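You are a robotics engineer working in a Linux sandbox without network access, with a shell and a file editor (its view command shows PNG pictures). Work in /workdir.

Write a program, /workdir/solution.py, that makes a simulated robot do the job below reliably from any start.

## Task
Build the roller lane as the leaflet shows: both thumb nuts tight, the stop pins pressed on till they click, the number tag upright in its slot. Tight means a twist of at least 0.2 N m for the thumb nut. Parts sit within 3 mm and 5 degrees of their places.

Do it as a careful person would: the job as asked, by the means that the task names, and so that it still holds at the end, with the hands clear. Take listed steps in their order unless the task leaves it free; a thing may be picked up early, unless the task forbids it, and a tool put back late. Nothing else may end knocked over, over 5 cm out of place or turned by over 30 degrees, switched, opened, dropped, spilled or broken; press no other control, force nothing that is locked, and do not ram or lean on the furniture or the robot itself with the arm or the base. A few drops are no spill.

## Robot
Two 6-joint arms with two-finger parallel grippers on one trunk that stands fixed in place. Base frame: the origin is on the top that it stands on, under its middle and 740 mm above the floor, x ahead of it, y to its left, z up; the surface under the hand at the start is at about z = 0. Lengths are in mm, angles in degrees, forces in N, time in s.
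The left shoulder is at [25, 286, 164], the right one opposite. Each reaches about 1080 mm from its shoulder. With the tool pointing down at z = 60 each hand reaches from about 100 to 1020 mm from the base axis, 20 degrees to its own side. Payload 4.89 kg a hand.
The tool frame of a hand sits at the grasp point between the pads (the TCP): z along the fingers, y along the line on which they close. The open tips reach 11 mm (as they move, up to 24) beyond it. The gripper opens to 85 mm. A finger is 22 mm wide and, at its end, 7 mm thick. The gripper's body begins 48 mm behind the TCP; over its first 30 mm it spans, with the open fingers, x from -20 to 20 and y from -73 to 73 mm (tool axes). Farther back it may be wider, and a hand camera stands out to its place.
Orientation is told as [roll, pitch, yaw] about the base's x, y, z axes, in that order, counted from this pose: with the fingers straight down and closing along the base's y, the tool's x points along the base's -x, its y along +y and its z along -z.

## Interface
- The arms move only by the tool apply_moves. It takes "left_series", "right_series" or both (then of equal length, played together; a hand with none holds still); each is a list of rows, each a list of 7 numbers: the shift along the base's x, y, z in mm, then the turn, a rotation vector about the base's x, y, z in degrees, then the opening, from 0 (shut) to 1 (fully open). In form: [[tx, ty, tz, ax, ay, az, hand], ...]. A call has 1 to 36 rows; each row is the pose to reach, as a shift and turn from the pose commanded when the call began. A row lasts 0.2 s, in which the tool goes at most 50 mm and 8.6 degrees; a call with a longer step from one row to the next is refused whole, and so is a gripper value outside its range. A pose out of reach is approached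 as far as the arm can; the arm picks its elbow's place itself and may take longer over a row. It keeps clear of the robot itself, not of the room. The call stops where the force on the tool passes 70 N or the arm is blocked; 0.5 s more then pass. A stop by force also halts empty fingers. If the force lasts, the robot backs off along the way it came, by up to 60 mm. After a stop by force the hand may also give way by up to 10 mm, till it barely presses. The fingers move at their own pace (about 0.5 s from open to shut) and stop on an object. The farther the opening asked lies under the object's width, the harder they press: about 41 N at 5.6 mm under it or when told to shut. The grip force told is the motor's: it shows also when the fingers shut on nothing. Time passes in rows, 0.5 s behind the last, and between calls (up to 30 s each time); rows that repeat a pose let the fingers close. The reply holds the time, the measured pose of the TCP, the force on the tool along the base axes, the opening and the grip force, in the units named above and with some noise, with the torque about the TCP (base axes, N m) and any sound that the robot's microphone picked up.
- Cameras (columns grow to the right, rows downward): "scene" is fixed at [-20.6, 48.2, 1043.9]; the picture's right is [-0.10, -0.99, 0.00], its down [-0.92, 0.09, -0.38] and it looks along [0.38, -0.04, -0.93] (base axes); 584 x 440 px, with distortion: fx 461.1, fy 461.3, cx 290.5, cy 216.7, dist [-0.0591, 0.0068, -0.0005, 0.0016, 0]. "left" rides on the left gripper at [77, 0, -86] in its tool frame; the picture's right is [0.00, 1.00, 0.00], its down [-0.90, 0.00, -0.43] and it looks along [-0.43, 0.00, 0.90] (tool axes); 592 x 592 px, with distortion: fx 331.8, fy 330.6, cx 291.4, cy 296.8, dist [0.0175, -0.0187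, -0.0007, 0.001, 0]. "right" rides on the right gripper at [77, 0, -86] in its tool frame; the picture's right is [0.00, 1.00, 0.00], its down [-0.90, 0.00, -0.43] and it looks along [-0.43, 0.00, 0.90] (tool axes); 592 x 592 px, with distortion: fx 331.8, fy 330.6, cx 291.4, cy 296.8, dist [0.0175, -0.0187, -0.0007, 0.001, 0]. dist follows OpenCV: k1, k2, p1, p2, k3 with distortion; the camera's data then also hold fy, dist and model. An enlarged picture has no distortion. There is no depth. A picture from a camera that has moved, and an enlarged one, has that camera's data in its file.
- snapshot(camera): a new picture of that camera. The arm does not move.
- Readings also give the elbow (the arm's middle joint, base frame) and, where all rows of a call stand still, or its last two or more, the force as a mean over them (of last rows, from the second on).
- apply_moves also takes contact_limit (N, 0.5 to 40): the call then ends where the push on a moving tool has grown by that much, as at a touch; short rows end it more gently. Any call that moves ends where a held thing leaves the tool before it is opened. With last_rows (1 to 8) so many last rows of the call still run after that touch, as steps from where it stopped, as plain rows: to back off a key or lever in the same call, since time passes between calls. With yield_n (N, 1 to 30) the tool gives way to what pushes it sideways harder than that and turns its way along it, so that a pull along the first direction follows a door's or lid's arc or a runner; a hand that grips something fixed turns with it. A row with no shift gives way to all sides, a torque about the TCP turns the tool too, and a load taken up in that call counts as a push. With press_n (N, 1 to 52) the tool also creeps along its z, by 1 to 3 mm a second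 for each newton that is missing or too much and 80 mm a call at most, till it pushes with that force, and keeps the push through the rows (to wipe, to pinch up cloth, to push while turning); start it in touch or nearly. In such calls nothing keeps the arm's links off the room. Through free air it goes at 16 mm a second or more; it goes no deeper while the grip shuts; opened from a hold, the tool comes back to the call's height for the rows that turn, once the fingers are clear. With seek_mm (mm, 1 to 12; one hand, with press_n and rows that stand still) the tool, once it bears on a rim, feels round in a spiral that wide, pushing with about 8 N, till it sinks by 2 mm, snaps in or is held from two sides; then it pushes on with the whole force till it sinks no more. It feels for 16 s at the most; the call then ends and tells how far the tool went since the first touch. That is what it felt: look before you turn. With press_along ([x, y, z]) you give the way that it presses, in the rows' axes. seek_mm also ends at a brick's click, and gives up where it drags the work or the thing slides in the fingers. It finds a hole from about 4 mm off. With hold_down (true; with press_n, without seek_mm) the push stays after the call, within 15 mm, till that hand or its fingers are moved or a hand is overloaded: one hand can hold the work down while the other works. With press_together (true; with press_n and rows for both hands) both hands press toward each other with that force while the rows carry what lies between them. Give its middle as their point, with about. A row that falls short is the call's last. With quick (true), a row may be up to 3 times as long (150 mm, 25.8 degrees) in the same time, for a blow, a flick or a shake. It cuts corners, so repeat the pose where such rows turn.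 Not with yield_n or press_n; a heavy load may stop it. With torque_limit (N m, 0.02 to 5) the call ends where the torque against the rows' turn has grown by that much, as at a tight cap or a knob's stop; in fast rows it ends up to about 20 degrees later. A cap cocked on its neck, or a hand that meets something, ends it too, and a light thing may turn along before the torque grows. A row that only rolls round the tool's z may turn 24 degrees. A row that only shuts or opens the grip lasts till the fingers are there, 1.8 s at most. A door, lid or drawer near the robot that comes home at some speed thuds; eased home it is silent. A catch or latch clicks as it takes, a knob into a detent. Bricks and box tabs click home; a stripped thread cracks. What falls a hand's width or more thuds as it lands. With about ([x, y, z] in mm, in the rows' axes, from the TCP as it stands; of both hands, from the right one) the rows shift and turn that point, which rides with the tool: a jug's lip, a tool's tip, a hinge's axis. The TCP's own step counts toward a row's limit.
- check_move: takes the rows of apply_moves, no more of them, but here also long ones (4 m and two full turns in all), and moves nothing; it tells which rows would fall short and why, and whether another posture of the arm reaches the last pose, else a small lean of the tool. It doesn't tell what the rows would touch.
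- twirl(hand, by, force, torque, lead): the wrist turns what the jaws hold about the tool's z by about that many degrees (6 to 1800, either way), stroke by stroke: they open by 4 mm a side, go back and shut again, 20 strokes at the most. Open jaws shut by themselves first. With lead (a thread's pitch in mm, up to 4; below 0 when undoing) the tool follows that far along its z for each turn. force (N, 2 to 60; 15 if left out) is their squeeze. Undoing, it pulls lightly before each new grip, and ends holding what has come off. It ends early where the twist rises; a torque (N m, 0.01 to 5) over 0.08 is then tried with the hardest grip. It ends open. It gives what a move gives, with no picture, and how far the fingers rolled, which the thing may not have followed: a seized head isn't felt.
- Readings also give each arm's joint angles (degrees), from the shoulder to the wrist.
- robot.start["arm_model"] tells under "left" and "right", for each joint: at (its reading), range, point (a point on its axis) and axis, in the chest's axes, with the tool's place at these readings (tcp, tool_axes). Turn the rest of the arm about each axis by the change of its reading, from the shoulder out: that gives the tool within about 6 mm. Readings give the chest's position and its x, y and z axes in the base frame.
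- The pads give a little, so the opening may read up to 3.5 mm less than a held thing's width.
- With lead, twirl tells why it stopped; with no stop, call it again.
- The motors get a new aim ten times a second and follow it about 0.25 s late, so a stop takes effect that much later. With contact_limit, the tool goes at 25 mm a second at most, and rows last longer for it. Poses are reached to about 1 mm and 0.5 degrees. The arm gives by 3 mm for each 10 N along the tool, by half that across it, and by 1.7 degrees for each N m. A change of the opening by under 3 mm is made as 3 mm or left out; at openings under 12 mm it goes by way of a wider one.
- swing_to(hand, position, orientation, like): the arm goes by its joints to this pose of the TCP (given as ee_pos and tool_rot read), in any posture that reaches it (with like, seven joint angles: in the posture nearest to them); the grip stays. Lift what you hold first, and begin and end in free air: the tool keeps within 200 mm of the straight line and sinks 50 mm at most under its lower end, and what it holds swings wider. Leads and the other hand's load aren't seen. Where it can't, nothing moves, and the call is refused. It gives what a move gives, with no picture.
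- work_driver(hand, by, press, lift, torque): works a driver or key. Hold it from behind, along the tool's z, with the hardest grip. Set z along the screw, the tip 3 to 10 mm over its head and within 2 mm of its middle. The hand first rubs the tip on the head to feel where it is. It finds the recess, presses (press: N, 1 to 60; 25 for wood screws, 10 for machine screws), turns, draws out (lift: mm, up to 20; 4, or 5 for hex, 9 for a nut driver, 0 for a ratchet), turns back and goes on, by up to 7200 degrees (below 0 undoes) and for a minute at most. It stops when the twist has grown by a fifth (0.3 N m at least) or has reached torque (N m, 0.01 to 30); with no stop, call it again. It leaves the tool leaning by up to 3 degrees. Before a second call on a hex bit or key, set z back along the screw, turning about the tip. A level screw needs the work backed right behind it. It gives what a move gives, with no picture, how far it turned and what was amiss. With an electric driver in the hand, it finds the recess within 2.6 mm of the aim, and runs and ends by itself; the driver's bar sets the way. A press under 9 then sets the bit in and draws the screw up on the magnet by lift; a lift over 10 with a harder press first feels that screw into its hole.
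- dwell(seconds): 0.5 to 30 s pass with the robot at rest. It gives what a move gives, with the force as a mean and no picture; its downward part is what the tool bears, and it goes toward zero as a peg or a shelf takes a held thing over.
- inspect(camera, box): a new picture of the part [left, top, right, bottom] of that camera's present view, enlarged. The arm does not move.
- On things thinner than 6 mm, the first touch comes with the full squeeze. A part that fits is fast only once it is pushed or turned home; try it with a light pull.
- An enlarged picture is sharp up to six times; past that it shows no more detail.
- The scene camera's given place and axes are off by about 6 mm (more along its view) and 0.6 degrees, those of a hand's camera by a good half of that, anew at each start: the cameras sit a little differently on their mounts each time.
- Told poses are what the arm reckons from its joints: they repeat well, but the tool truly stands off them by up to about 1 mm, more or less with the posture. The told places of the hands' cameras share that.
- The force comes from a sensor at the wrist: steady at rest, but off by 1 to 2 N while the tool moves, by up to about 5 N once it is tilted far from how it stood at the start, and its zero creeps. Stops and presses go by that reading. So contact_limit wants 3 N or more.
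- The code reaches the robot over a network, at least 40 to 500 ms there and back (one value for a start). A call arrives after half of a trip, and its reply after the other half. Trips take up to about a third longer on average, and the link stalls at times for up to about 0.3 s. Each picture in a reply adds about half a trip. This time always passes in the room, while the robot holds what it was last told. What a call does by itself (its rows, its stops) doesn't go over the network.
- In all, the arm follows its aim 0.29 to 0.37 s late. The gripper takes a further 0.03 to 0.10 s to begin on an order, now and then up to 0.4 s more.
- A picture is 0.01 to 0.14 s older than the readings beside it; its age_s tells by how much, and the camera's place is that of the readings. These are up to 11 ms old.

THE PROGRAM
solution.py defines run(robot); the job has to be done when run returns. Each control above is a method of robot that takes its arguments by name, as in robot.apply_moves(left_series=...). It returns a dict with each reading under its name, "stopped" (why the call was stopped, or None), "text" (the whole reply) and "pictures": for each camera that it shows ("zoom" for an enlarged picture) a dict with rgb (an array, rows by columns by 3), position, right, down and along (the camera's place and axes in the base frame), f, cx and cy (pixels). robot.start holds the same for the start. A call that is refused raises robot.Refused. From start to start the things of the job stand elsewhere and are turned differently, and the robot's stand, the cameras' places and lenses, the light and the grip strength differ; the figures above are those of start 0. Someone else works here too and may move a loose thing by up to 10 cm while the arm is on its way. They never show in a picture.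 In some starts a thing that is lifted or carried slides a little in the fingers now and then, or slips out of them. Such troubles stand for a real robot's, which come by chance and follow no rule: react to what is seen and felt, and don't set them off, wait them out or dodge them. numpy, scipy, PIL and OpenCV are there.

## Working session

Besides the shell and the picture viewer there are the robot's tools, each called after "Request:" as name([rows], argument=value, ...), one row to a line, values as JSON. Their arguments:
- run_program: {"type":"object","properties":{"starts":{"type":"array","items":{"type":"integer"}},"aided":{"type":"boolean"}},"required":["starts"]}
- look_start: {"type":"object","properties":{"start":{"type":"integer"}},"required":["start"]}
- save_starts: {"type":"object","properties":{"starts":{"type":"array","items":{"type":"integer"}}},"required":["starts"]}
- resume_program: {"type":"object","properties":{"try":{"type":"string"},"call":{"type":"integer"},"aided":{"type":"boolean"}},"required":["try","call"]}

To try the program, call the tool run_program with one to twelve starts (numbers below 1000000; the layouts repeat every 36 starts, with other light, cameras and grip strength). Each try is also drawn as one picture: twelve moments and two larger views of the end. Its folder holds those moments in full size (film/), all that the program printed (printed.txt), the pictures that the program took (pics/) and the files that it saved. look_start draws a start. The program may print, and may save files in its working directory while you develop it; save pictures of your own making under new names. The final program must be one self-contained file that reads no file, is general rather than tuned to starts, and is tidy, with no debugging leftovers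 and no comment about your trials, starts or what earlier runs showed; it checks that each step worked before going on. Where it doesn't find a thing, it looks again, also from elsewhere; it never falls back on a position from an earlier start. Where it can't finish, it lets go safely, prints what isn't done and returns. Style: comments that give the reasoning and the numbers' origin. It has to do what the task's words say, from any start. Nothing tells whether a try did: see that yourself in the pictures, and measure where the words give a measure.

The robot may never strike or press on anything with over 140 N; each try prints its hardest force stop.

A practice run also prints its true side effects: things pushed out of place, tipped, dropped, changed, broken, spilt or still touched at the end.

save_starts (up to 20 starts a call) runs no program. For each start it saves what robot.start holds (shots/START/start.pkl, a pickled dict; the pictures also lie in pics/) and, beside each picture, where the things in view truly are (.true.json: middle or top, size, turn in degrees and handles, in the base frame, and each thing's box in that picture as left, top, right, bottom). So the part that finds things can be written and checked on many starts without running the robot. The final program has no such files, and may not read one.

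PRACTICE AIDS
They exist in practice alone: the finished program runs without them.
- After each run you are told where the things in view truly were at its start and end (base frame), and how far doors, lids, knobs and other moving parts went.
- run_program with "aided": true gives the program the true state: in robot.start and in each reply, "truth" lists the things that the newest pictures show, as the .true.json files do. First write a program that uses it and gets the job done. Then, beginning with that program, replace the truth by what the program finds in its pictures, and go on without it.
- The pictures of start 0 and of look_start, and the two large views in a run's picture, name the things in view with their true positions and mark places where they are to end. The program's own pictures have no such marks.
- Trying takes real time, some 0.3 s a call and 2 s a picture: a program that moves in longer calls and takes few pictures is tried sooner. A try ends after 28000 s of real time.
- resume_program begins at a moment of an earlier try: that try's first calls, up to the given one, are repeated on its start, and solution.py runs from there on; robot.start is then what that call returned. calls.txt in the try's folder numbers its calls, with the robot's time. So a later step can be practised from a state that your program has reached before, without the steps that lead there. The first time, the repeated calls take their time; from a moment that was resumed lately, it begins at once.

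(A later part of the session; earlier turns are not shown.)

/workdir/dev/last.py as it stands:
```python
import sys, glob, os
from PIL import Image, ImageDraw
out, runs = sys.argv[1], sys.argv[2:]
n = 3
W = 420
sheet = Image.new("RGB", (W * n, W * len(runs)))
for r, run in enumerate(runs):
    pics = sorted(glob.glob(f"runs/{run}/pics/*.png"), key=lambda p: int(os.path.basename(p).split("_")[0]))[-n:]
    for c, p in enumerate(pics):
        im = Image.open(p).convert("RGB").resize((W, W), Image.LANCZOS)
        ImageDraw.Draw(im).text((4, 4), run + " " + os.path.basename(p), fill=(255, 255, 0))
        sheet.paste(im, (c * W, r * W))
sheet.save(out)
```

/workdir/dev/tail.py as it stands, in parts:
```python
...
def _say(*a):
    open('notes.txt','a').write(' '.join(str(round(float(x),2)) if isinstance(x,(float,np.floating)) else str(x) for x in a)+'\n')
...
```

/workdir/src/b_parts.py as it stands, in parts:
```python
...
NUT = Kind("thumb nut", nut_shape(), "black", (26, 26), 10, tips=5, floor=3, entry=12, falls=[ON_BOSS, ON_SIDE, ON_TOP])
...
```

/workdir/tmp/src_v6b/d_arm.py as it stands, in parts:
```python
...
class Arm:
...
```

```bash
cd /workdir && ls && cat build.sh && mkdir -p tmp/src_v7 && cp src/*.py tmp/src_v7/ && ./build.sh && wc -l solution.py && tail -30 solution.py
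```

```text
build.sh
dev
pics
runs
shots
solution.py
src
start0
tmp
#!/bin/sh
cd /workdir
if [ "$1" = final ]; then cat src/[a-y]_*.py > solution.py; else cat src/[a-y]_*.py dev/tail.py dev/hooks.py $2 > solution.py; fi
python3 -m py_compile solution.py && rm -rf __pycache__
2273 solution.py
_wrap(Job,'lower',lambda s,r,T,*a:('proud',r,'off',(s.arm.at-T)[:2,3],'deg',gap(s.arm.at,T)[1],'touch %.0fN'%s.arm.force[2] if s.arm.stopped else ''))
_wrap(Job,'pick',lambda s,r,plan:('opening',plan.arm.opening,'grip',s.robot.last[plan.arm.name+'_gripper_force']))
_wrap(Job,'press_on',lambda s,r:(r,s.arm.heard,s.arm.force))
_wrap(Job,'screw_on',lambda s,r,*a:(s.arm.torque[2],s.arm.thing.loose,s.faults,'z',(s.arm.at@s.arm.held)[2,3]))
_wrap(Job,'feel_height',lambda s,r,*a:(_six(s.arm.grip.tool@s.arm.held),))
_wrap(Job,'set_down',lambda s,r,end:(end[:3,3],))
_wrap(Job,'put',lambda s,r,place,stroke:('#%d'%_LOG[-1]['i'],[(round(f[2],2),_six(inv(s.frame.at@place)@f[1])[[0,1,2,5]].round(1)) for f in _LOG[-1]['fits'][-2:]]))
_run=run
def run(robot):
    try: _run(_Rb(robot))
    except Exception: _say(traceback.format_exc()); print(traceback.format_exc().strip().split('\n')[-1])
    finally:
        _say('cpu',time.process_time()-_T0)
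        for p in _LOG: p['rgb']=cv2.imencode('.jpg',p['rgb'],[cv2.IMWRITE_JPEG_QUALITY,98,cv2.IMWRITE_JPEG_SAMPLING_FACTOR,cv2.IMWRITE_JPEG_SAMPLING_FACTOR_444])[1]
        pickle.dump(_LOG,open('log.pkl','wb'))
_bp=Finder.best_pose
def best_pose(self,views,thing,place):
    t0=time.process_time(); q,T=_bp(self,views,thing,place)
    views[-1].log['exam']=dict(n=len(views),thing=self.things.index(thing),place=place,q=q,T=T,carriers=[t.carrier and self.things.index(t.carrier) for t in self.things])
    tr=[t for v in views for t in (v.log['truth'] or []) if t['name']==thing.kind.name and all(norm(o.middle-t['centre'])>5 for o in self.things if o is not thing)]
    _note(self,'EXAM #%d'%views[-1].log['i'],thing.kind.name,'q',q,*([] if T is None else [apply(T,thing.shape.middle).round(1),T[2,:3]]),'cpu %.0f'%(time.process_time()-t0),*[(t['centre'],t['tilt'],t['yaw']) for t in tr[:1]])
    return q,T
Finder.best_pose=best_pose
_send=Arm.send
def send(self,poses,opening=None,**limits):
    ok=_send(self,poses,opening,**limits)
    if not ok and not self.stopped and not limits:
        _say('   SHORT call',self.robot.n,self.name,'rows',len(poses),'gap',np.round(gap(self.at,poses[-1]),1),'q',self.q,'goal q',self.joints(poses[-1])[0],self.robot.last['text'].split('chest axes')[1][60:].replace('\n',' | ')[:300])
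    return ok
Arm.send=send
```

Request:
run_program(starts=[136,137,138,139,141,143])

```text
start 136: the program ran to its end; ended at 1043 s after 432 calls; force stops 0; side effects: none; picture: runs/050_start136/film.png
truly, at the start (base frame, mm): lane frame middle [233.0, -2.0, 33.0], turned 114.0 degrees; tag reader middle [585.0, 299.0, 8.0], turned 107.0 degrees; lane roller middle [316.0, -299.0, 24.0], turned -70.0 degrees; brake roller middle [375.0, -456.0, 24.0], turned -70.0 degrees; lane roller middle [331.0, -338.0, 24.0], turned -70.0 degrees; lane roller middle [346.0, -377.0, 24.0], turned -70.0 degrees; lane roller middle [360.0, -417.0, 24.0], turned -70.0 degrees; lane roller middle [389.0, -495.0, 24.0], turned -70.0 degrees; guide rail middle [412.0, 0.0, 7.0], turned 83.0 degrees; guide rail middle [475.0, 22.0, 7.0], turned -86.0 degrees; stop bar middle [291.0, 250.0, 6.0], turned -77.0 degrees; number tag middle [184.0, 247.0, 24.0], turned -25.0 degrees; thumb nut middle [447.0, 211.0, 9.0], turned 68.0 degrees; stop pin middle [528.0, 282.0, 11.0], turned 109.0 degrees; thumb nut middle [272.0, 323.0, 9.0], turned 97.0 degrees; stop pin middle [392.0, 241.0, 11.0], turned -137.0 degrees
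truly, at the end (base frame, mm): lane frame middle [233.0, -3.0, 33.0], turned 114.0 degrees; tag reader middle [221.0, 22.0, 15.0], turned 114.0 degrees; lane roller middle [231.0, 1.0, 35.0], turned -66.0 degrees; brake roller middle [250.0, -41.0, 35.0], turned -66.0 degrees; lane roller middle [213.0, 44.0, 35.0], turned -66.0 degrees; lane roller middle [194.0, 86.0, 35.0], turned -66.0 degrees; lane roller middle [176.0, 128.0, 35.0], turned -66.0 degrees; lane roller middle [269.0, -83.0, 35.0], turned -66.0 degrees; guide rail middle [280.0, 48.0, 47.0], turned 114.0 degrees; guide rail middle [163.0, -4.0, 47.0], turned -66.0 degrees; stop bar middle [286.0, -122.0, 36.0], turned -66.0 degrees; number tag middle [300.0, -155.0, 34.0], turned 24.0 degrees; thumb nut middle [280.0, 48.0, 62.0], turned 106.0 degrees; stop pin middle [261.0, -133.0, 53.0], turned 89.0 degrees; thumb nut middle [163.0, -3.0, 62.0], turned 121.0 degrees; stop pin middle [309.0, -112.0, 53.0], turned -179.0 degrees
The lane is built.

start 137: the program ran to its end; ended at 1079 s after 420 calls; force stops 0; side effects: none; picture: runs/050_start137/film.png
truly, at the start (base frame, mm): lane frame middle [244.0, -20.0, 33.0], turned -86.0 degrees; tag reader middle [426.0, 338.0, 8.0], turned 143.0 degrees; lane roller middle [234.0, -312.0, 24.0], turned -59.0 degrees; brake roller middle [319.0, -456.0, 24.0], turned -59.0 degrees; lane roller middle [255.0, -348.0, 24.0], turned -59.0 degrees; lane roller middle [277.0, -384.0, 24.0], turned -59.0 degrees; lane roller middle [298.0, -420.0, 24.0], turned -59.0 degrees; lane roller middle [341.0, -492.0, 24.0], turned -59.0 degrees; guide rail middle [402.0, -10.0, 7.0], turned -93.0 degrees; guide rail middle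 [481.0, -147.0, 7.0], turned -87.0 degrees; stop bar middle [484.0, 222.0, 6.0], turned -176.0 degrees; number tag middle [387.0, 209.0, 24.0], turned 16.0 degrees; thumb nut middle [265.0, 397.0, 9.0], turned 38.0 degrees; stop pin middle [550.0, 262.0, 11.0], turned -1.0 degrees; thumb nut middle [318.0, 388.0, 9.0], turned 23.0 degrees; stop pin middle [177.0, 258.0, 11.0], turned -87.0 degrees
truly, at the end (base frame, mm): lane frame middle [243.0, -20.0, 33.0], turned -86.0 degrees; tag reader middle [245.0, -48.0, 15.0], turned 94.0 degrees; lane roller middle [252.0, -162.0, 35.0], turned 93.0 degrees; brake roller middle [241.0, 22.0, 35.0], turned -86.0 degrees; lane roller middle [250.0, -116.0, 35.0], turned -86.0 degrees; lane roller middle [244.0, -24.0, 35.0], turned -86.0 degrees; lane roller middle [247.0, -70.0, 35.0], turned -86.0 degrees; lane roller middle [237.0, 67.0, 35.0], turned -87.0 degrees; guide rail middle [181.0, -52.0, 47.0], turned -87.0 degrees; guide rail middle [309.0, -43.0, 47.0], turned -86.0 degrees; stop bar middle [235.0, 111.0, 36.0], turned 94.0 degrees; number tag middle [232.0, 146.0, 34.0], turned 4.0 degrees; thumb nut middle [309.0, -43.0, 62.0], turned 56.0 degrees; stop pin middle [209.0, 108.0, 53.0], turned 18.0 degrees; thumb nut middle [181.0, -52.0, 62.0], turned 49.0 degrees; stop pin middle [261.0, 112.0, 53.0], turned -109.0 degrees
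The lane is built.

start 138: the program ran to its end; ended at 1304 s after 461 calls; force stops 0; side effects: none; picture: runs/050_start138/film.png
truly, at the start (base frame, mm): lane frame middle [202.0, 1.0, 33.0], turned -91.0 degrees; tag reader middle [413.0, 270.0, 8.0], turned -71.0 degrees; lane roller middle [199.0, -275.0, 24.0], turned -74.0 degrees; brake roller middle [246.0, -437.0, 24.0], turned -74.0 degrees; lane roller middle [211.0, -316.0, 24.0], turned -74.0 degrees; lane roller middle [223.0, -356.0, 24.0], turned -74.0 degrees; lane roller middle [234.0, -397.0, 24.0], turned -74.0 degrees; lane roller middle [257.0, -477.0, 24.0], turned -74.0 degrees; guide rail middle [309.0, -20.0, 7.0], turned -91.0 degrees; guide rail middle [355.0, -30.0, 7.0], turned -84.0 degrees; stop bar middle [318.0, 259.0, 6.0], turned -87.0 degrees; number tag middle [192.0, 277.0, 24.0], turned 25.0 degrees; thumb nut middle [35.0, 92.0, 9.0], turned 4.0 degrees; stop pin middle [358.0, 215.0, 11.0], turned -35.0 degrees; thumb nut middle [289.0, 383.0, 9.0], turned -38.0 degrees; stop pin middle [476.0, 262.0, 11.0], turned 67.0 degrees
truly, at the end (base frame, mm): lane frame middle [201.0, 1.0, 33.0], turned -91.0 degrees; tag reader middle [200.0, -27.0, 15.0], turned -91.0 degrees; lane roller middle [198.0, -141.0, 35.0], turned -91.0 degrees; brake roller middle [202.0, 42.0, 35.0], turned -91.0 degrees; lane roller middle [200.0, -95.0, 35.0], turned 89.0 degrees; lane roller middle [199.0, -50.0, 35.0], turned -91.0 degrees; lane roller middle [199.0, -3.0, 35.0], turned -91.0 degrees; lane roller middle [203.0, 88.0, 35.0], turned -91.0 degrees; guide rail middle [264.0, -27.0, 47.0], turned -91.0 degrees; guide rail middle [136.0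, -25.0, 47.0], turned -91.0 degrees; stop bar middle [203.0, 131.0, 36.0], turned -91.0 degrees; number tag middle [204.0, 168.0, 34.0], turned -1.0 degrees; thumb nut middle [264.0, -28.0, 62.0], turned 59.0 degrees; stop pin middle [177.0, 132.0, 53.0], turned -69.0 degrees; thumb nut middle [136.0, -25.0, 62.0], turned -3.0 degrees; stop pin middle [229.0, 131.0, 53.0], turned 74.0 degrees
The lane is built.

start 139: the program ran to its end; ended at 1122 s after 423 calls; force stops 0; side effects: none; picture: runs/050_start139/film.png
truly, at the start (base frame, mm): lane frame middle [302.0, -3.0, 33.0], turned -91.0 degrees; tag reader middle [151.0, 39.0, 8.0], turned 178.0 degrees; lane roller middle [385.0, -248.0, 24.0], turned -102.0 degrees; brake roller middle [350.0, -412.0, 24.0], turned -102.0 degrees; lane roller middle [376.0, -289.0, 24.0], turned -102.0 degrees; lane roller middle [368.0, -330.0, 24.0], turned -102.0 degrees; lane roller middle [359.0, -371.0, 24.0], turned -102.0 degrees; lane roller middle [342.0, -453.0, 24.0], turned -102.0 degrees; guide rail middle [429.0, 30.0, 7.0], turned -89.0 degrees; guide rail middle [461.0, -20.0, 7.0], turned -89.0 degrees; stop bar middle [170.0, 320.0, 6.0], turned -27.0 degrees; number tag middle [349.0, 239.0, 24.0], turned 0.0 degrees; thumb nut middle [530.0, 341.0, 9.0], turned 90.0 degrees; thumb nut middle [372.0, 307.0, 9.0], turned -98.0 degrees; roller holder middle [363.0, -351.0, 14.0], turned -102.0 degrees; leaflet middle [611.0, 4.0, 133.0], turned -88.0 degrees
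truly, at the end (base frame, mm): lane frame middle [302.0, -3.0, 33.0], turned -91.0 degrees; tag reader middle [301.0, -31.0, 15.0], turned 89.0 degrees; lane roller middle [301.0, -145.0, 35.0], turned -91.0 degrees; lane roller middle [301.0, -100.0, 35.0], turned -90.0 degrees; guide rail middle [238.0, -30.0, 47.0], turned -91.0 degrees; guide rail middle [365.0, -31.0, 47.0], turned -90.0 degrees; stop bar middle [302.0, 127.0, 36.0], turned -89.0 degrees; number tag middle [303.0, 163.0, 34.0], turned -1.0 degrees; thumb nut middle [366.0, -31.0, 62.0], turned 118.0 degrees; stop pin middle [277.0, 127.0, 53.0], turned -52.0 degrees; thumb nut middle [238.0, -30.0, 62.0], turned -78.0 degrees; stop pin middle [329.0, 127.0, 53.0], turned 159.0 degrees
tag reader: the fingers shut to 0 mm
The lane is built.

start 141: the program ran to its end; ended at 989 s after 415 calls; force stops 0; side effects: none; picture: runs/050_start141/film.png
truly, at the start (base frame, mm): lane frame middle [289.0, -38.0, 33.0], turned -92.0 degrees; tag reader middle [220.0, 288.0, 8.0], turned -154.0 degrees; lane roller middle [321.0, -279.0, 24.0], turned -84.0 degrees; brake roller middle [338.0, -446.0, 24.0], turned -84.0 degrees; lane roller middle [325.0, -321.0, 24.0], turned -84.0 degrees; lane roller middle [330.0, -362.0, 24.0], turned -84.0 degrees; lane roller middle [334.0, -404.0, 24.0], turned -84.0 degrees; lane roller middle [342.0, -488.0, 24.0], turned -84.0 degrees; guide rail middle [415.0, -45.0, 7.0], turned -88.0 degrees; guide rail middle [490.0, -86.0, 7.0], turned 94.0 degrees; stop bar middle [472.0, 149.0, 6.0], turned 148.0 degrees; number tag middle [331.0, 197.0, 24.0], turned 3.0 degrees; thumb nut middle [310.0, 283.0, 9.0], turned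 -97.0 degrees; stop pin middle [472.0, 225.0, 11.0], turned 98.0 degrees; thumb nut middle [230.0, 224.0, 9.0], turned -177.0 degrees; stop pin middle [397.0, 150.0, 11.0], turned -7.0 degrees
truly, at the end (base frame, mm): lane frame middle [288.0, -39.0, 33.0], turned -92.0 degrees; tag reader middle [287.0, -66.0, 15.0], turned 88.0 degrees; lane roller middle [288.0, -43.0, 35.0], turned -92.0 degrees; brake roller middle [290.0, 3.0, 35.0], turned -92.0 degrees; lane roller middle [286.0, -90.0, 35.0], turned -92.0 degrees; lane roller middle [286.0, -135.0, 35.0], turned -92.0 degrees; lane roller middle [283.0, -181.0, 35.0], turned -92.0 degrees; lane roller middle [292.0, 48.0, 35.0], turned -92.0 degrees; guide rail middle [224.0, -63.0, 47.0], turned -92.0 degrees; guide rail middle [351.0, -68.0, 47.0], turned 88.0 degrees; stop bar middle [293.0, 92.0, 36.0], turned 88.0 degrees; number tag middle [294.0, 128.0, 34.0], turned -2.0 degrees; thumb nut middle [223.0, -64.0, 62.0], turned -79.0 degrees; stop pin middle [267.0, 93.0, 53.0], turned 122.0 degrees; thumb nut middle [351.0, -68.0, 62.0], turned -166.0 degrees; stop pin middle [319.0, 91.0, 53.0], turned -17.0 degrees
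The lane is built.

start 143: the program ran to its end; ended at 1058 s after 425 calls; force stops 0; side effects: none; picture: runs/050_start143/film.png
truly, at the start (base frame, mm): lane frame middle [182.0, 106.0, 33.0], turned -103.0 degrees; tag reader middle [350.0, 69.0, 8.0], turned -40.0 degrees; lane roller middle [434.0, -147.0, 24.0], turned -95.0 degrees; brake roller middle [420.0, -314.0, 24.0], turned -95.0 degrees; lane roller middle [430.0, -189.0, 24.0], turned -95.0 degrees; lane roller middle [427.0, -231.0, 24.0], turned -95.0 degrees; lane roller middle [424.0, -272.0, 24.0], turned -95.0 degrees; lane roller middle [417.0, -356.0, 24.0], turned -95.0 degrees; guide rail middle [417.0, 73.0, 7.0], turned -85.0 degrees; guide rail middle [471.0, 33.0, 7.0], turned -91.0 degrees; stop bar middle [479.0, 433.0, 6.0], turned -1.0 degrees; number tag middle [225.0, 361.0, 24.0], turned 16.0 degrees; thumb nut middle [368.0, 459.0, 9.0], turned 80.0 degrees; stop pin middle [433.0, 232.0, 11.0], turned 30.0 degrees; thumb nut middle [566.0, 486.0, 9.0], turned 121.0 degrees; leaflet middle [625.0, 80.0, 133.0], turned -90.0 degrees
truly, at the end (base frame, mm): lane frame middle [180.0, 106.0, 33.0], turned -104.0 degrees; tag reader middle [173.0, 80.0, 15.0], turned -103.0 degrees; lane roller middle [147.0, -32.0, 35.0], turned -104.0 degrees; brake roller middle [191.0, 146.0, 35.0], turned -104.0 degrees; lane roller middle [158.0, 13.0, 35.0], turned -104.0 degrees; lane roller middle [169.0, 57.0, 35.0], turned -104.0 degrees; lane roller middle [180.0, 102.0, 35.0], turned -103.0 degrees; lane roller middle [202.0, 191.0, 35.0], turned -104.0 degrees; guide rail middle [236.0, 64.0, 47.0], turned -103.0 degrees; guide rail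 middle [112.0, 95.0, 47.0], turned -104.0 degrees; stop bar middle [212.0, 233.0, 36.0], turned -103.0 degrees; number tag middle [220.0, 268.0, 34.0], turned -14.0 degrees; thumb nut middle [112.0, 95.0, 62.0], turned 17.0 degrees; stop pin middle [186.0, 239.0, 53.0], turned 40.0 degrees; thumb nut middle [236.0, 64.0, 62.0], turned 103.0 degrees; stop pin middle [237.0, 227.0, 53.0], turned 83.0 degrees
The lane is built.
```

```bash
cd /workdir && cat dev/nt.sh; cat dev/stats.py | head -60; python3 dev/last.py tmp/last.png 050_start139 2>&1 | tail -3; ls runs/050_start139
```

```text
#!/bin/sh
# nt.sh run pattern [before] [after]
grep -v "locate_frame\|STOP.*sank" runs/$1/notes.txt | sed "s/, 'stopped in row 3 (right hand): /  /; s/, 'stopped in row 3 (left hand): /  /; s/; the commanded pose.*//; s/the \(right\|left\) tool went since the first touch//" | grep -B${3:-3} -A${4:-3} "$2" | cut -c1-210
import re,sys,glob,collections,numpy as np
D=collections.defaultdict(list)
for f in sorted(sum((glob.glob('/workdir/runs/%s/notes.txt'%g) for g in sys.argv[1:]),[])):
    run=f.split('/')[-2].replace('_start','_'); kind=''; phase=''
    for l in open(f):
        m=re.search(r'===== (.*?) (left|right)',l)
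        if m: kind=m.group(1).split()[-1]; phase='pick'
        if ' pick opening' in l: phase='put'; D['grip'].append((float(l.split()[-1]),run))
        m=re.search(r'screw_on (\S+) (\S+)',l)
        if m: D['twist'].append((float(m.group(1)),run))
        m=re.search(r'lower proud (\S+)',l)
        if m: D['proud %s %s'%(phase,kind if phase=='put' else '')].append((float(m.group(1)),run))
        m=re.search(r' locate #\d+ (.*?) \[(.*?)\]',l)
        if m: D['locate '+m.group(1)].append((max(map(float,m.group(2).split(','))),run))
        m=re.search(r' in_hand #\d+ \[(.*?)\]',l)
        if m: D['in_hand '+kind].append((max(map(float,m.group(1).split(','))),run))
        m=re.search(r' locate_frame \[(.*?)\]',l)
        if m: D['frame'].append((max(map(float,m.group(1).split(','))),run))
        m=re.search(r' put #\d+ \[.*\((\S+), array',l)
        if m and kind!='tag': D['put '+kind].append((float(m.group(1)),run))
        m=re.search(r'EXAM #\d+ (.*?) q (\S+)',l)
        if m: D['exam '+m.group(1)].append((float(m.group(2)),run))
        if 'SEEK' in l: D['seek'].append((0,run+kind))
for k in sorted(D):
    v=sorted(D[k]); print(k,len(v),'lo',*['%.2f(%s)'%x for x in v[:2]],'med %.2f'%v[len(v)//2][0],'hi',*['%.2f(%s)'%x for x in v[-2:]] if k.split()[0] in('proud','twist','turns','seek') else '')
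calls.txt
film
film.png
log.pkl
notes.txt
pics
printed.txt
solution.py
```

View /workdir/runs/050_start139/film.png

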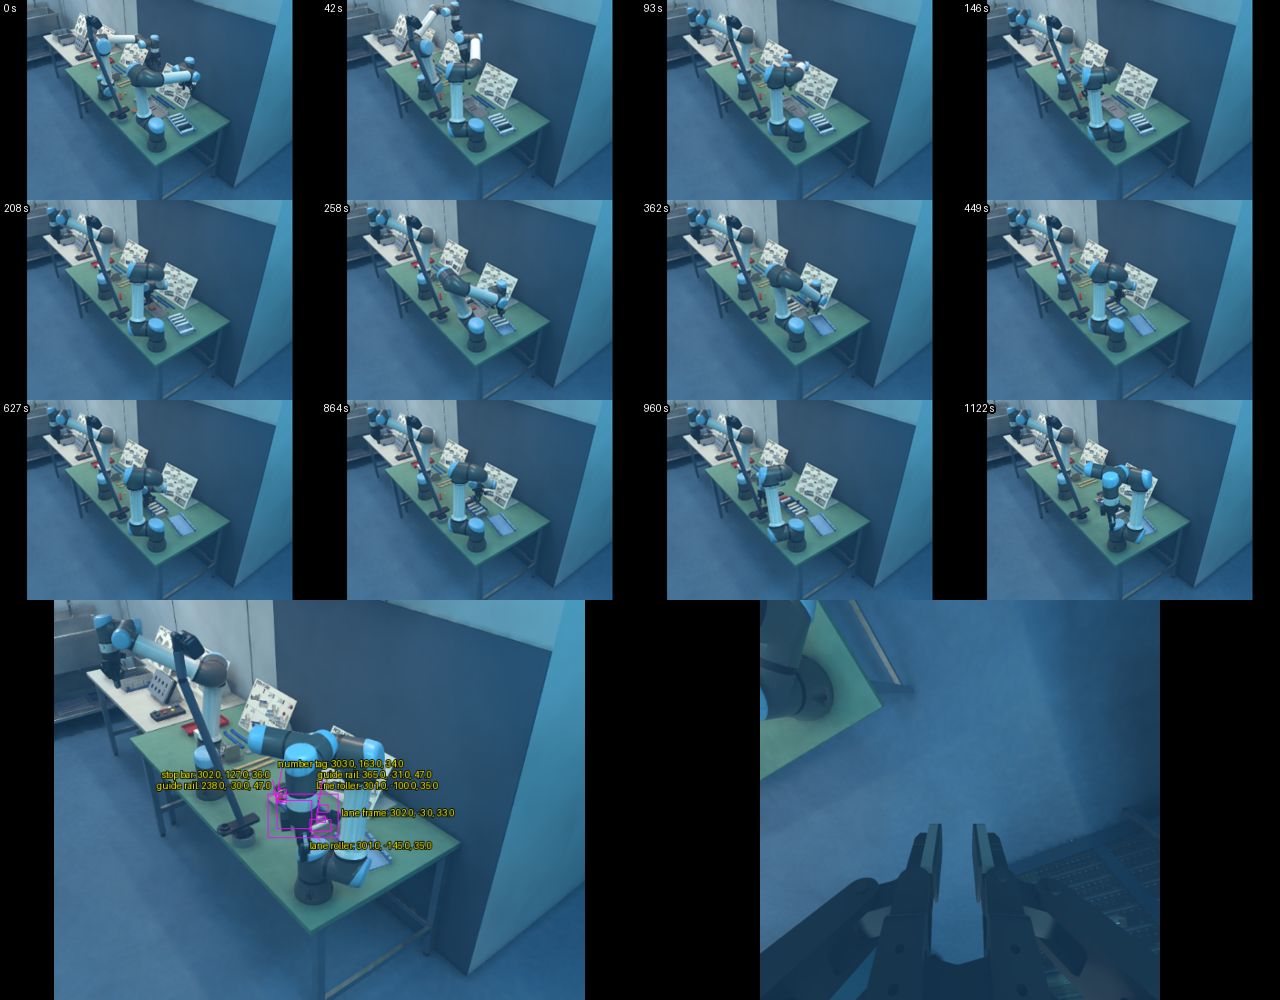

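View /workdir/tmp/last.png

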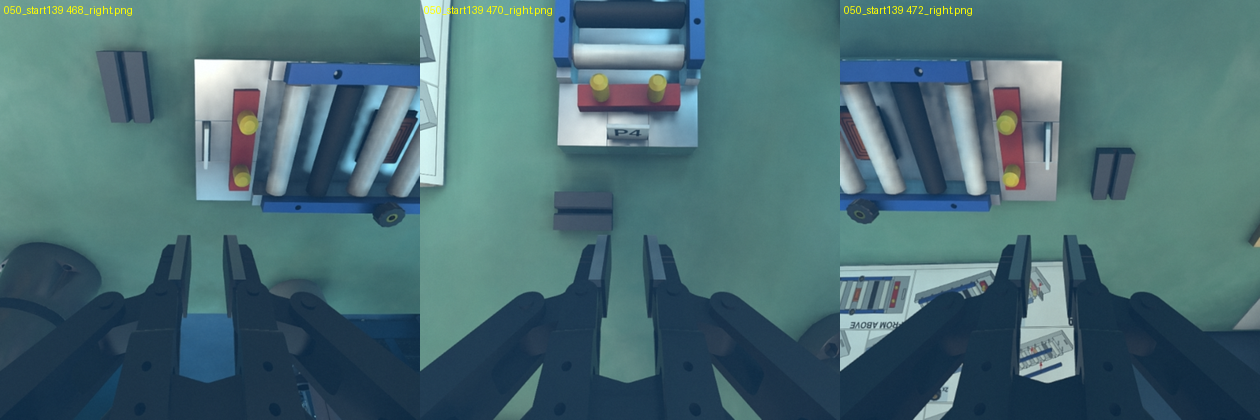

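```bash
cd /workdir && python3 dev/stats.py '050_*' ; sh dev/nt.sh 050_start139 "fingers shut" 12 14
```

```text
exam number tag 6 lo 1.10(050_137) 1.21(050_136) med 1.26 hi
exam tag reader 1 lo 1.17(050_139) med 1.17 hi
frame 180 lo 0.54(050_137) 0.54(050_137) med 0.67 hi
grip 90 lo 21.90(050_137) 24.70(050_137) med 33.40 hi
in_hand bar 6 lo 0.90(050_138) 0.94(050_137) med 0.95 hi
in_hand nut 12 lo 0.62(050_138) 0.66(050_137) med 0.74 hi
in_hand pin 12 lo 0.56(050_143) 0.58(050_138) med 0.64 hi
in_hand rail 12 lo 0.90(050_136) 0.92(050_139) med 0.95 hi
in_hand reader 6 lo 0.87(050_138) 0.90(050_137) med 0.96 hi
in_hand roller 36 lo 0.56(050_138) 0.67(050_138) med 0.78 hi
locate brake roller 6 lo 0.59(050_143) 0.61(050_137) med 0.63 hi
locate guide rail 12 lo 0.97(050_137) 0.97(050_137) med 0.98 hi
locate lane roller 30 lo 0.67(050_137) 0.67(050_143) med 0.75 hi
locate number tag 6 lo 0.75(050_143) 0.92(050_137) med 0.93 hi
locate roller tray 36 lo 0.58(050_138) 0.61(050_139) med 0.71 hi
locate stop bar 6 lo 0.81(050_138) 0.91(050_137) med 0.95 hi
locate stop pin 12 lo 0.77(050_143) 0.78(050_137) med 0.84 hi
locate tag holder 6 lo 0.61(050_138) 0.62(050_143) med 0.69 hi
locate tag reader 7 lo 0.90(050_141) 0.91(050_139) med 0.92 hi
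locate thumb nut 12 lo 0.53(050_139) 0.55(050_137) med 0.58 hi
proud pick  91 lo -0.80(050_139) -0.74(050_141) med 0.06 hi 0.69(050_143) 0.73(050_143)
proud put bar 6 lo -0.81(050_137) -0.55(050_139) med -0.51 hi -0.02(050_138) 0.08(050_143)
proud put nut 24 lo -0.75(050_137) -0.46(050_138) med 5.53 hi 6.36(050_137) 6.42(050_138)
proud put pin 24 lo -0.33(050_136) -0.33(050_136) med 1.21 hi 1.81(050_137) 1.86(050_143)
proud put rail 12 lo -0.42(050_138) -0.08(050_137) med 0.24 hi 0.55(050_138) 0.83(050_137)
proud put reader 6 lo 0.24(050_139) 0.37(050_141) med 0.44 hi 0.51(050_138) 0.67(050_137)
proud put roller 36 lo -0.83(050_137) -0.70(050_139) med 0.16 hi 0.51(050_138) 0.94(050_138)
proud put tag 6 lo -0.03(050_139) 0.21(050_138) med 0.27 hi 0.44(050_141) 12.25(050_136)
put bar 6 lo 0.88(050_138) 0.90(050_141) med 0.94 hi
put nut 12 lo 0.57(050_137) 0.61(050_138) med 0.64 hi
put pin 12 lo 0.57(050_138) 0.63(050_138) med 0.67 hi
put rail 12 lo 0.84(050_139) 0.85(050_143) med 0.87 hi
put reader 6 lo 0.75(050_137) 0.84(050_136) med 0.88 hi
put roller 36 lo 0.57(050_137) 0.59(050_143) med 0.71 hi
seek 1 lo 0.00(050_136tag) med 0.00 hi 0.00(050_136tag)
twist 12 lo 0.00(050_137) 0.14(050_141) med 0.33 hi 0.39(050_139) 0.42(050_136)
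  [19 42s] survey [-150, -150] 730.0 cpu 26
  [31 93s] calibrate right [ 0.16  0.29  0.16 -0.24 -0.02 -0.03] -1.02  [0.89, 0.8, 0.82, 0.83, 0.8]
  [31 93s] choose ===== tag reader right cost 2.29 tilt 0  
  [34 105s] locate #12 tag reader [0.67, 0.91, 0.91] 
  [37 113s] lower proud 0.33 off [ 0.02 -0.23] deg 0.22 
  [42 121s] pick TROUBLE the fingers shut to 0 mm
  [48 132s] EXAM #15 tag reader q 1.17 [136.1  96.9   7.6] [0.   0.01 1.  ] cpu 8
  [48 132s] choose ===== tag reader right cost 2.43 tilt 0  
  [51 149s] locate #16 tag reader [0.92, 0.92, 0.92] 
  [54 156s] lower proud 0.55 off [-0.12 -0.27] deg 0.24 
  [57 161s] pick opening 34.1 grip 33.7
  [59 165s] in_hand #17 [0.93, 0.96, 0.95] [ 0.02  0.34 -0.67  0.24 -0.2  -0.14] 
  [62 172s] lower proud 0.24 off [ 0.13 -0.72] deg 0.36 touch 1N
  [66 177s] put #18 [(0.88, array([ 0.8, -0.4,  0.2, -0.1])), (0.88, array([ 0.8, -0.4,  0.2, -0.1]))]
  [66 177s] choose ===== brake roller right cost 1.22 tilt 0  
  [68 182s] locate #19 roller tray [0.46, 0.63, 0.63] 
  [68 182s] locate #19 brake roller [0.61, 0.61, 0.61] 
  [71 191s] lower proud -0.26 off [-0.24 -0.05] deg 0.17 
  [74 196s] pick opening 21.6 grip 33.6
  [76 200s] in_hand #20 [0.76, 0.75, 0.75] [ 0.31  0.48  0.23 -0.08 -0.   -0.13] 
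```

```bash
cd /workdir && sh dev/nt.sh 050_start137 "screw_on" 12 3; echo; sh dev/nt.sh 050_start141 "screw_on" 10 2; grep -n "def screw_on" -A95 src/k_job.py
```

```text
  [180 386s] in_hand #37 [0.94, 0.95, 0.95] [ 0.37 -0.28 -0.72 -0.11 -0.1  -0.34] 
  [183 394s] lower proud 0.83 off [0.42 0.02] deg 0.45 touch 1N
  [187 399s] put #38 [(0.87, array([ 0.2,  0.3, -0.3,  0.4])), (0.87, array([ 0.2,  0.3, -0.3,  0.4]))]
  [187 399s] choose ===== thumb nut right cost 3.05 tilt 0 135.0 
  [189 404s] locate #39 thumb nut [0.14, 0.55, 0.55] 
  [192 411s] lower proud 0.08 off [ 0.22 -0.4 ] deg 0.37 
  [195 415s] pick opening 25.7 grip 25.0
  [197 419s] in_hand #40 [0.71, 0.71, 0.72] [ 0.33  0.31 -0.11  0.22  0.1   0.3 ] 
  [199 424s] lower proud 0.06 off [ 0.53 -0.36] deg 0.46 touch 2N
  [200 426s] feel_height [ 0.33  0.31 -0.11  0.22  0.1   0.3 ]
  [203 431s] lower proud 6.36 off [-0.48 -0.13] deg 0.41 touch 2N
   STOP call 234 stopped in row 19 (right hand): the torque grew by the amount asked
  [256 638s] screw_on 0.27 False [] z 54.32
  [260 643s] put #41 [(0.57, array([  59.1,  -24.5,  -54. , -112.5])), (0.57, array([  59.1,  -24.5,  -54. , -112.5]))]
  [260 643s] choose ===== thumb nut right cost 3.06 tilt 0 135.0 
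  [262 647s] locate #42 thumb nut [0.19, 0.57, 0.57] 
  [265 655s] lower proud 0.63 off [ 0.03 -0.36] deg 0.33 
  [268 659s] pick opening 26.0 grip 25.0
  [270 663s] in_hand #43 [0.66, 0.64, 0.66] [ 0.24  0.76 -0.63  0.14 -0.1  -0.3 ] 
  [272 669s] lower proud -0.75 off [ 0.5 -0.9] deg 0.78 touch 2N
  [273 670s] feel_height [ 0.24  0.76 -0.63  0.14 -0.1  -0.3 ]
  [276 676s] lower proud 5.85 off [-0.23 -0.01] deg 0.48 touch 1N
   STOP call 307 stopped in row 19 (right hand): the torque grew by the amount asked
  [329 876s] screw_on 0.0 False [] z 53.91
  [333 881s] put #44 [(0.62, array([ -61.8,   16.6,  -54. , -105. ])), (0.62, array([ -61.8,   16.6,  -54. , -105. ]))]
  [333 881s] choose ===== stop bar right cost 4.1 tilt 0  
  [335 885s] locate #45 stop bar [0.16, 0.91, 0.91] 

  [184 356s] put #38 [(0.88, array([ 0.1,  0.6,  0.1, -0. ])), (0.87, array([ 0.2,  0.6,  0.1, -0. ]))]
  [184 356s] choose ===== thumb nut right cost 3.04 tilt 0 135.0 
  [186 360s] locate #39 thumb nut [0.17, 0.59, 0.59] 
  [189 366s] lower proud 0.61 off [-0.26 -0.42] deg 0.14 
  [192 370s] pick opening 25.9 grip 37.9
  [194 373s] in_hand #40 [0.7, 0.73, 0.72] [-0.35  0.39 -0.67 -0.07  0.1   0.1 ] 
  [196 378s] lower proud -0.13 off [-0.58 -0.26] deg 0.46 touch 1N
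  [197 380s] feel_height [-0.35  0.39 -0.67 -0.07  0.1   0.1 ]
  [200 385s] lower proud 5.96 off [-0.58 -0.29] deg 0.31 touch 0N
   STOP call 231 stopped in row 19 (right hand): the torque grew by the amount asked
  [253 571s] screw_on 0.14 False [] z 54.05
  [257 575s] put #41 [(0.72, array([  59.1,  -24.5,  -54. , -112.5])), (0.72, array([  59.1,  -24.5,  -54. , -112.5]))]
  [257 575s] choose ===== thumb nut right cost 3.05 tilt 0 135.0 
  [259 579s] locate #42 thumb nut [0.27, 0.56, 0.56] 
  [262 585s] lower proud -0.47 off [0.2  0.34] deg 0.1 
  [265 589s] pick opening 25.9 grip 38.1
  [267 592s] in_hand #43 [0.76, 0.76, 0.78] [-0.13  0.44 -0.63  0.13 -0.1   0.  ] 
  [269 597s] lower proud -0.43 off [0.2  0.46] deg 0.2 touch 0N
  [270 599s] feel_height [-0.13  0.44 -0.63  0.13 -0.1   0.  ]
  [273 604s] lower proud 5.68 off [0.03 0.65] deg 0.46 touch 0N
   STOP call 304 stopped in row 19 (right hand): the torque grew by the amount asked
  [323 800s] screw_on 0.28 False [] z 53.09
  [327 804s] put #44 [(0.71, array([ -61.8,   16.6,  -54. , -105. ])), (0.71, array([ -61.8,   16.6,  -54. , -105. ]))]
  [327 804s] choose ===== stop bar right cost 4.04 tilt 0  
212:    def screw_on(self, stroke):
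213-        """Run the held nut down, stroke by stroke, and tighten it."""
214-        arm, nut = self.arm, self.arm.at @ self.arm.held
215-        if max(gap(arm.at, nut @ arm.grip.tool)) > 2:  # it has slid, but stays on the stud for a new grip
216-            arm.set_opening(arm.grip.opening)
217-            arm.go(nut @ arm.grip.tool)
218-            arm.held = inv(arm.grip.tool)
219-        first, axis = arm.aim, pose(nut[:3, 3])
220-        turned, twist, at_seat, slips = 0.0, 0.0, False, 0
221-
222-        def rolled(angle):
223-            return raised(axis @ turn(z=-angle) @ inv(axis) @ first, -THREAD * (turned + angle) / 360)
224-
225-        while turned < 11 * 360 and slips < 4:  # 6 turns take it to its seat
226-            begin, zero = arm.at, arm.torque[2]
227-            if at_seat:
228-                # The twist rises over some 20 degrees. A stop by torque would twist the nut back,
229-                # so it is read at rest, between small steps.
230-                arm.set_opening(0)
231-                for angle in np.arange(3, min(stroke, 60), 3):
232-                    arm.send([rolled(angle)] * 3)
233-                    twist = max(twist, arm.torque[2] - zero)
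234-                    if twist > TIGHT:
235-                        break
236-                if twist > TIGHT_ENOUGH:
237-                    break
238-                at_seat = twist > SNUG
239-                slips += at_seat
240-            else:
241-                arm.send([arm.aim] + [rolled(angle) for angle in np.arange(7.5, stroke + 1, 7.5)], 0, torque_limit=SNUG)
242-                at_seat = "torque" in arm.stopped
243-            if not self.holding():
244-                raise Trouble("it has come off the stud")
245-            turned += max(wrap(yaw_of(begin) - yaw_of(arm.at)), 10) * (twist < SNUG)
246-            arm.follow([arm.aim] + straight(arm.aim, rolled(0)), arm.grip.opening)
247-        arm.thing.loose = twist < SNUG
248-        if not arm.thing.loose and (twist < 0.2 or turned < 4 * 360):
249-            self.faults.append(f"a {NUT.name} got to {twist:.2f} N m after {turned / 360:.1f} of its 6 turns")
250-
251-    def put(self, place, stroke):
252-        """Fit the held part, let it go, and look whether it has stayed."""
253-        arm, thing, kind = self.arm, self.arm.thing, self.arm.thing.kind
254-        arm.heard = ""
255-        self.insert(place)
256-        if kind is NUT:
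257-            self.screw_on(stroke)
258-        elif kind is PIN:
259-            self.press_on()
260-        self.let_go(lift_for(kind, place) + 15)
261-        thing.at, thing.carrier = self.frame.at @ place, self.frame
262-        view = self.look(arm)
263-        self.locate_frame(view)
264-        if kind.round:  # the twist or the click is surer than a picture, and a fast part must never be pulled at
265-            thing.lost = thing.loose
266-        elif kind is TAG:  # a picture from above doesn't show how deep it sits, so it is looked at from all sides
267-            thing.lost = True
268-        else:
269-            thing.lost = not self.recognise(view, thing, thing.at, 5, 3) or not self.in_place(thing, place)
270-
271-    def in_place(self, thing, place):
272-        """Whether a thing sits at this place in the frame, with a margin to the 3 mm and 5 degrees."""
273-        off = inv(self.frame.at @ place) @ thing.at
274-        tilt = angle_between(off[:3, 1], EY) if thing.shape is ROLLER.shape else angle_between(off[:3, 2], EZ)
275-        spin = 0 if thing.kind.round else abs(wrap(yaw_of(off), 180))
276-        return norm(off[:3, 3]) < 2.5 and abs(wrap(tilt, 180)) < 4 and spin < 4 and not thing.loose
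277-
278-    def regroup(self):
279-        """After a mishap: find what isn't where it was, and empty the hand."""
280-        arm = self.arm
281-        if arm.thing and not self.holding():
282-            arm.thing.at, arm.thing.lost, arm.thing = arm.at @ arm.held, True, None
283-        for thing in self.things:
284-            if thing.lost:
285-                self.find(thing)
286-        if arm.thing:
287-            self.switch_to(arm)
288-            spots = self.planner.spots(arm, arm.thing, arm.grip, arm.thing.kind.rest_of(arm.at @ arm.held))
289-            if not spots:
290-                raise Trouble("there is no room to lay it down")
291-            self.set_down(spots[0][1])
292-
293-    def step(self, kind, place):
294-        for _ in range(ATTEMPTS):
295-            try:
296-                self.regroup()
297-                for thing in self.things:
298-                    if thing.kind is kind and self.in_place(thing, place):
299-                        # From now on it is part of the frame, whose own edges the parts mostly hide.
300-                        self.frame.shape = self.frame.shape.joined(thing.shape, place)
301-                        self.things.remove(thing)
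302-                        return
303-                plan = self.choose(kind, place)
304-                if plan.final:
305-                    end = inv(self.frame.at) @ plan.end
306-                    self.pick(plan)
307-                    self.put(end, plan.stroke)
```

```bash
cd /workdir && grep -n "^TIGHT\|^SNUG\|TIGHT_ENOUGH =" src/*.py; cat dev/tail.py | head -60; sed -n '305,332p' runs/050_start137/calls.txt | cut -c1-200
```

```text
src/k_job.py:13:SNUG = 0.1  # N m; well over the twist of a nut that runs freely
src/k_job.py:14:TIGHT, TIGHT_ENOUGH = 0.3, 0.24  # N m; 0.2 is asked for, and a weak grip slips at about 0.3


# ---- development only ----
import pickle, time, os, traceback
_LOG=[]; _T0=time.process_time(); _TR={}
np.set_printoptions(precision=2,suppress=True,linewidth=200)
def _say(*a):
    open('notes.txt','a').write(' '.join(str(round(float(x),2)) if isinstance(x,(float,np.floating)) else str(x) for x in a)+'\n')
class _Rb:
    def __init__(s,r): s._r=r; s.start=r.start; s.n=0; s.clock=0; s.last=None
    def __getattr__(s,k):
        f=getattr(s._r,k)
        if not callable(f): return f
        if k=='Refused': return f
        def g(**kw):
            r=f(**kw); s.n+=1; s.last=r; s.clock=r.get('clock',s.clock)
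            if r.get('stopped') and k=='apply_moves' and 'changed by as much' not in r['stopped']: _say('   STOP call',s.n,r['stopped'][:90],r['left_ee_pos' if 'left_series' in kw else 'right_ee_pos'])
            if 'seek_mm' in kw: _say('   SEEK call',s.n,[l for l in r['text'].split('\n') if 'felt' in l or 'seek' in l or 'sank' in l or 'touch' in l][:2])
            if 'leant' in r.get('text',''): _say('   LEANT call',s.n,[l for l in r['text'].split('\n') if 'leant' in l])
            if r.get('heard'): _say('   HEARD call',s.n,r['heard'])
            return r
        return g
def _note(self,*a,**k): _say('  [%d %.0fs]'%(self.robot.n,self.robot.clock),*a,*[f'{x}={np.round(v,2) if isinstance(v,(float,np.ndarray,np.floating)) else v}' for x,v in k.items()])
_look=Eyes.look
def look(self,arm,*a,**k):
    v=_look(self,arm,*a,**k); r=self.robot.last
    p=dict(r['pictures'][arm.name]); p.update(hand=arm.name,tool=arm.at,q=[x.q for x in self.arms],opening=arm.opening,truth=r.get('truth'),mount=arm.mount_error,mat=arm.mat,table0=arm.table,
        things=[(t.kind.name,t.at.copy(),False) for t in self.things],lost=[k for k,t in enumerate(self.things) if t.lost],held=[k for k,t in enumerate(self.things) if t is arm.thing],n=self.robot.n,fits=[],tag=traceback.extract_stack()[-2].name)
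    v.log=p; p['i']=len(_LOG); _LOG.append(p); return v
Eyes.look=look
_SH={id(k.shape):k.name for k in (LANE,ROLLER_TRAY,HOLDER,READER,ROLLER,RAIL,NUT,BAR,PIN,TAG)}
_fit=fit
def fit(views,shape,T,*a,**k):
    R,q=_fit(views,shape,T,*a,**k)
    if len(views)==1:
        v=views[0]; v.log['fits'].append((_SH.get(id(shape)),R,q,v.visible_edges(shape,R)[1]))
    return R,q
def _wrap(cls,name,show):
    f=getattr(cls,name)
    def g(self,*a,**k):
        try: r=f(self,*a,**k)
        except Trouble as e: _note(self,name,'TROUBLE',e); raise
        try: o=show(self,r,*a,**k)
        except Exception as e: o=('show failed',repr(e))
        if o is not None: _note(self,name,*o)
        return r
    setattr(cls,name,g)
def _six(T): return np.r_[T[:3,3],rotvec(T)]
def _err(name,T,shape):
    tr=[t for t in (_LOG[-1]['truth'] or []) if t['name'].endswith(name.split()[-1])]
    c=apply(T,(shape.low+shape.high)/2)
    if not tr: return ''
    t=min(tr,key=lambda t:norm(c-t['centre'])); return 'err %s'%(c-t['centre']).round(1)
def _fits(v,n=3): return [round(f[2],2) for f in v.log['fits'][-n:]]
305 828.3 s apply_moves
306 833.6 s apply_moves
307 838.6 s apply_moves
308 843.5 s apply_moves
309 844.9 s apply_moves
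310 846.2 s apply_moves
311 847.8 s apply_moves
312 849.2 s apply_moves
313 850.7 s apply_moves
314 852.2 s apply_moves
315 853.7 s apply_moves
316 855.2 s apply_moves
317 856.8 s apply_moves
318 858.2 s apply_moves
319 859.7 s apply_moves
320 861.2 s apply_moves
321 862.7 s apply_moves
322 864.2 s apply_moves
323 865.7 s apply_moves
324 867.2 s apply_moves
325 868.7 s apply_moves
326 870.1 s apply_moves
327 871.6 s apply_moves
328 873.1 s apply_moves
329 875.5 s apply_moves
330 877.8 s apply_moves
331 879.1 s apply_moves
332 880.8 s apply_moves
```

```bash
cd /workdir && cat dev/probe.py | head -40; cat >> dev/hooks.py <<'EOF'
_send2=Arm.send
def send(self,poses,opening=None,**limits):
    z=self.torque[2]; ok=_send2(self,poses,opening,**limits)
    if self.thing and self.thing.kind is NUT and len(poses)==3 and poses[0] is poses[1]: _say('   TW %.2f -> %.2f'%(z,self.torque[2]))
    return ok
Arm.send=send
EOF
./build.sh; sh dev/nt.sh 050_start136 "SEEK" 8 12
```

```text
import numpy as np
from PIL import Image
def run(robot):
    s = robot.start
    t = s["text"]
    print("\n".join(l for l in t.split("\n") if not l.startswith(("left_", "chest")) and "elbow" not in l)[:900])
    r = robot.snapshot(camera="right")
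    for x in r.get("truth") or []:
        if "nut" in x["name"] or "frame" in x["name"]:
            print(x["name"], x["centre"], x.get("tilt"), x.get("yaw"))
    robot.snapshot(camera="scene")
   SHORT call 402 right rows 4 gap [10.1  0.4] q [ 32.2 -12.9 138.2 125.   89.8  -7. ] goal q [ 32.58 -13.94 137.12 123.18  90.    -6.72] 
  [403 964s] put #60 [(0.74, array([-145.9,   66. ,  -42. ,  165. ])), (0.74, array([-145.9,   66. ,  -42. ,  165. ]))]
  [403 964s] choose ===== number tag right cost 1.78 tilt 0  
  [405 968s] locate #61 tag holder [0.66, 0.76, 0.76] 
  [405 968s] locate #61 number tag [0.94, 0.94, 0.94] 
  [409 978s] lower proud 0.04 off [0.01 0.34] deg 0.33 
  [412 982s] pick opening 3.9 grip 29.3
  [417 991s] lower proud 12.25 off [0.3  0.44] deg 0.4 touch -1N
   SEEK call 418 [': [-0.1, -1.8, 0.1]'  it sank and bears again, or is held from two sides
  [422 1001s] put #63 [(0.72, array([-194.,   -0.,  -16., -180.])), (0.72, array([-194.,   -0.,  -16., -180.]))]
  [430 1018s] EXAM #66 number tag q 1.21 [ 300.1 -154.5   33.5] [ 0.02 -0.01  1.  ] cpu 16
cpu 140.08
```

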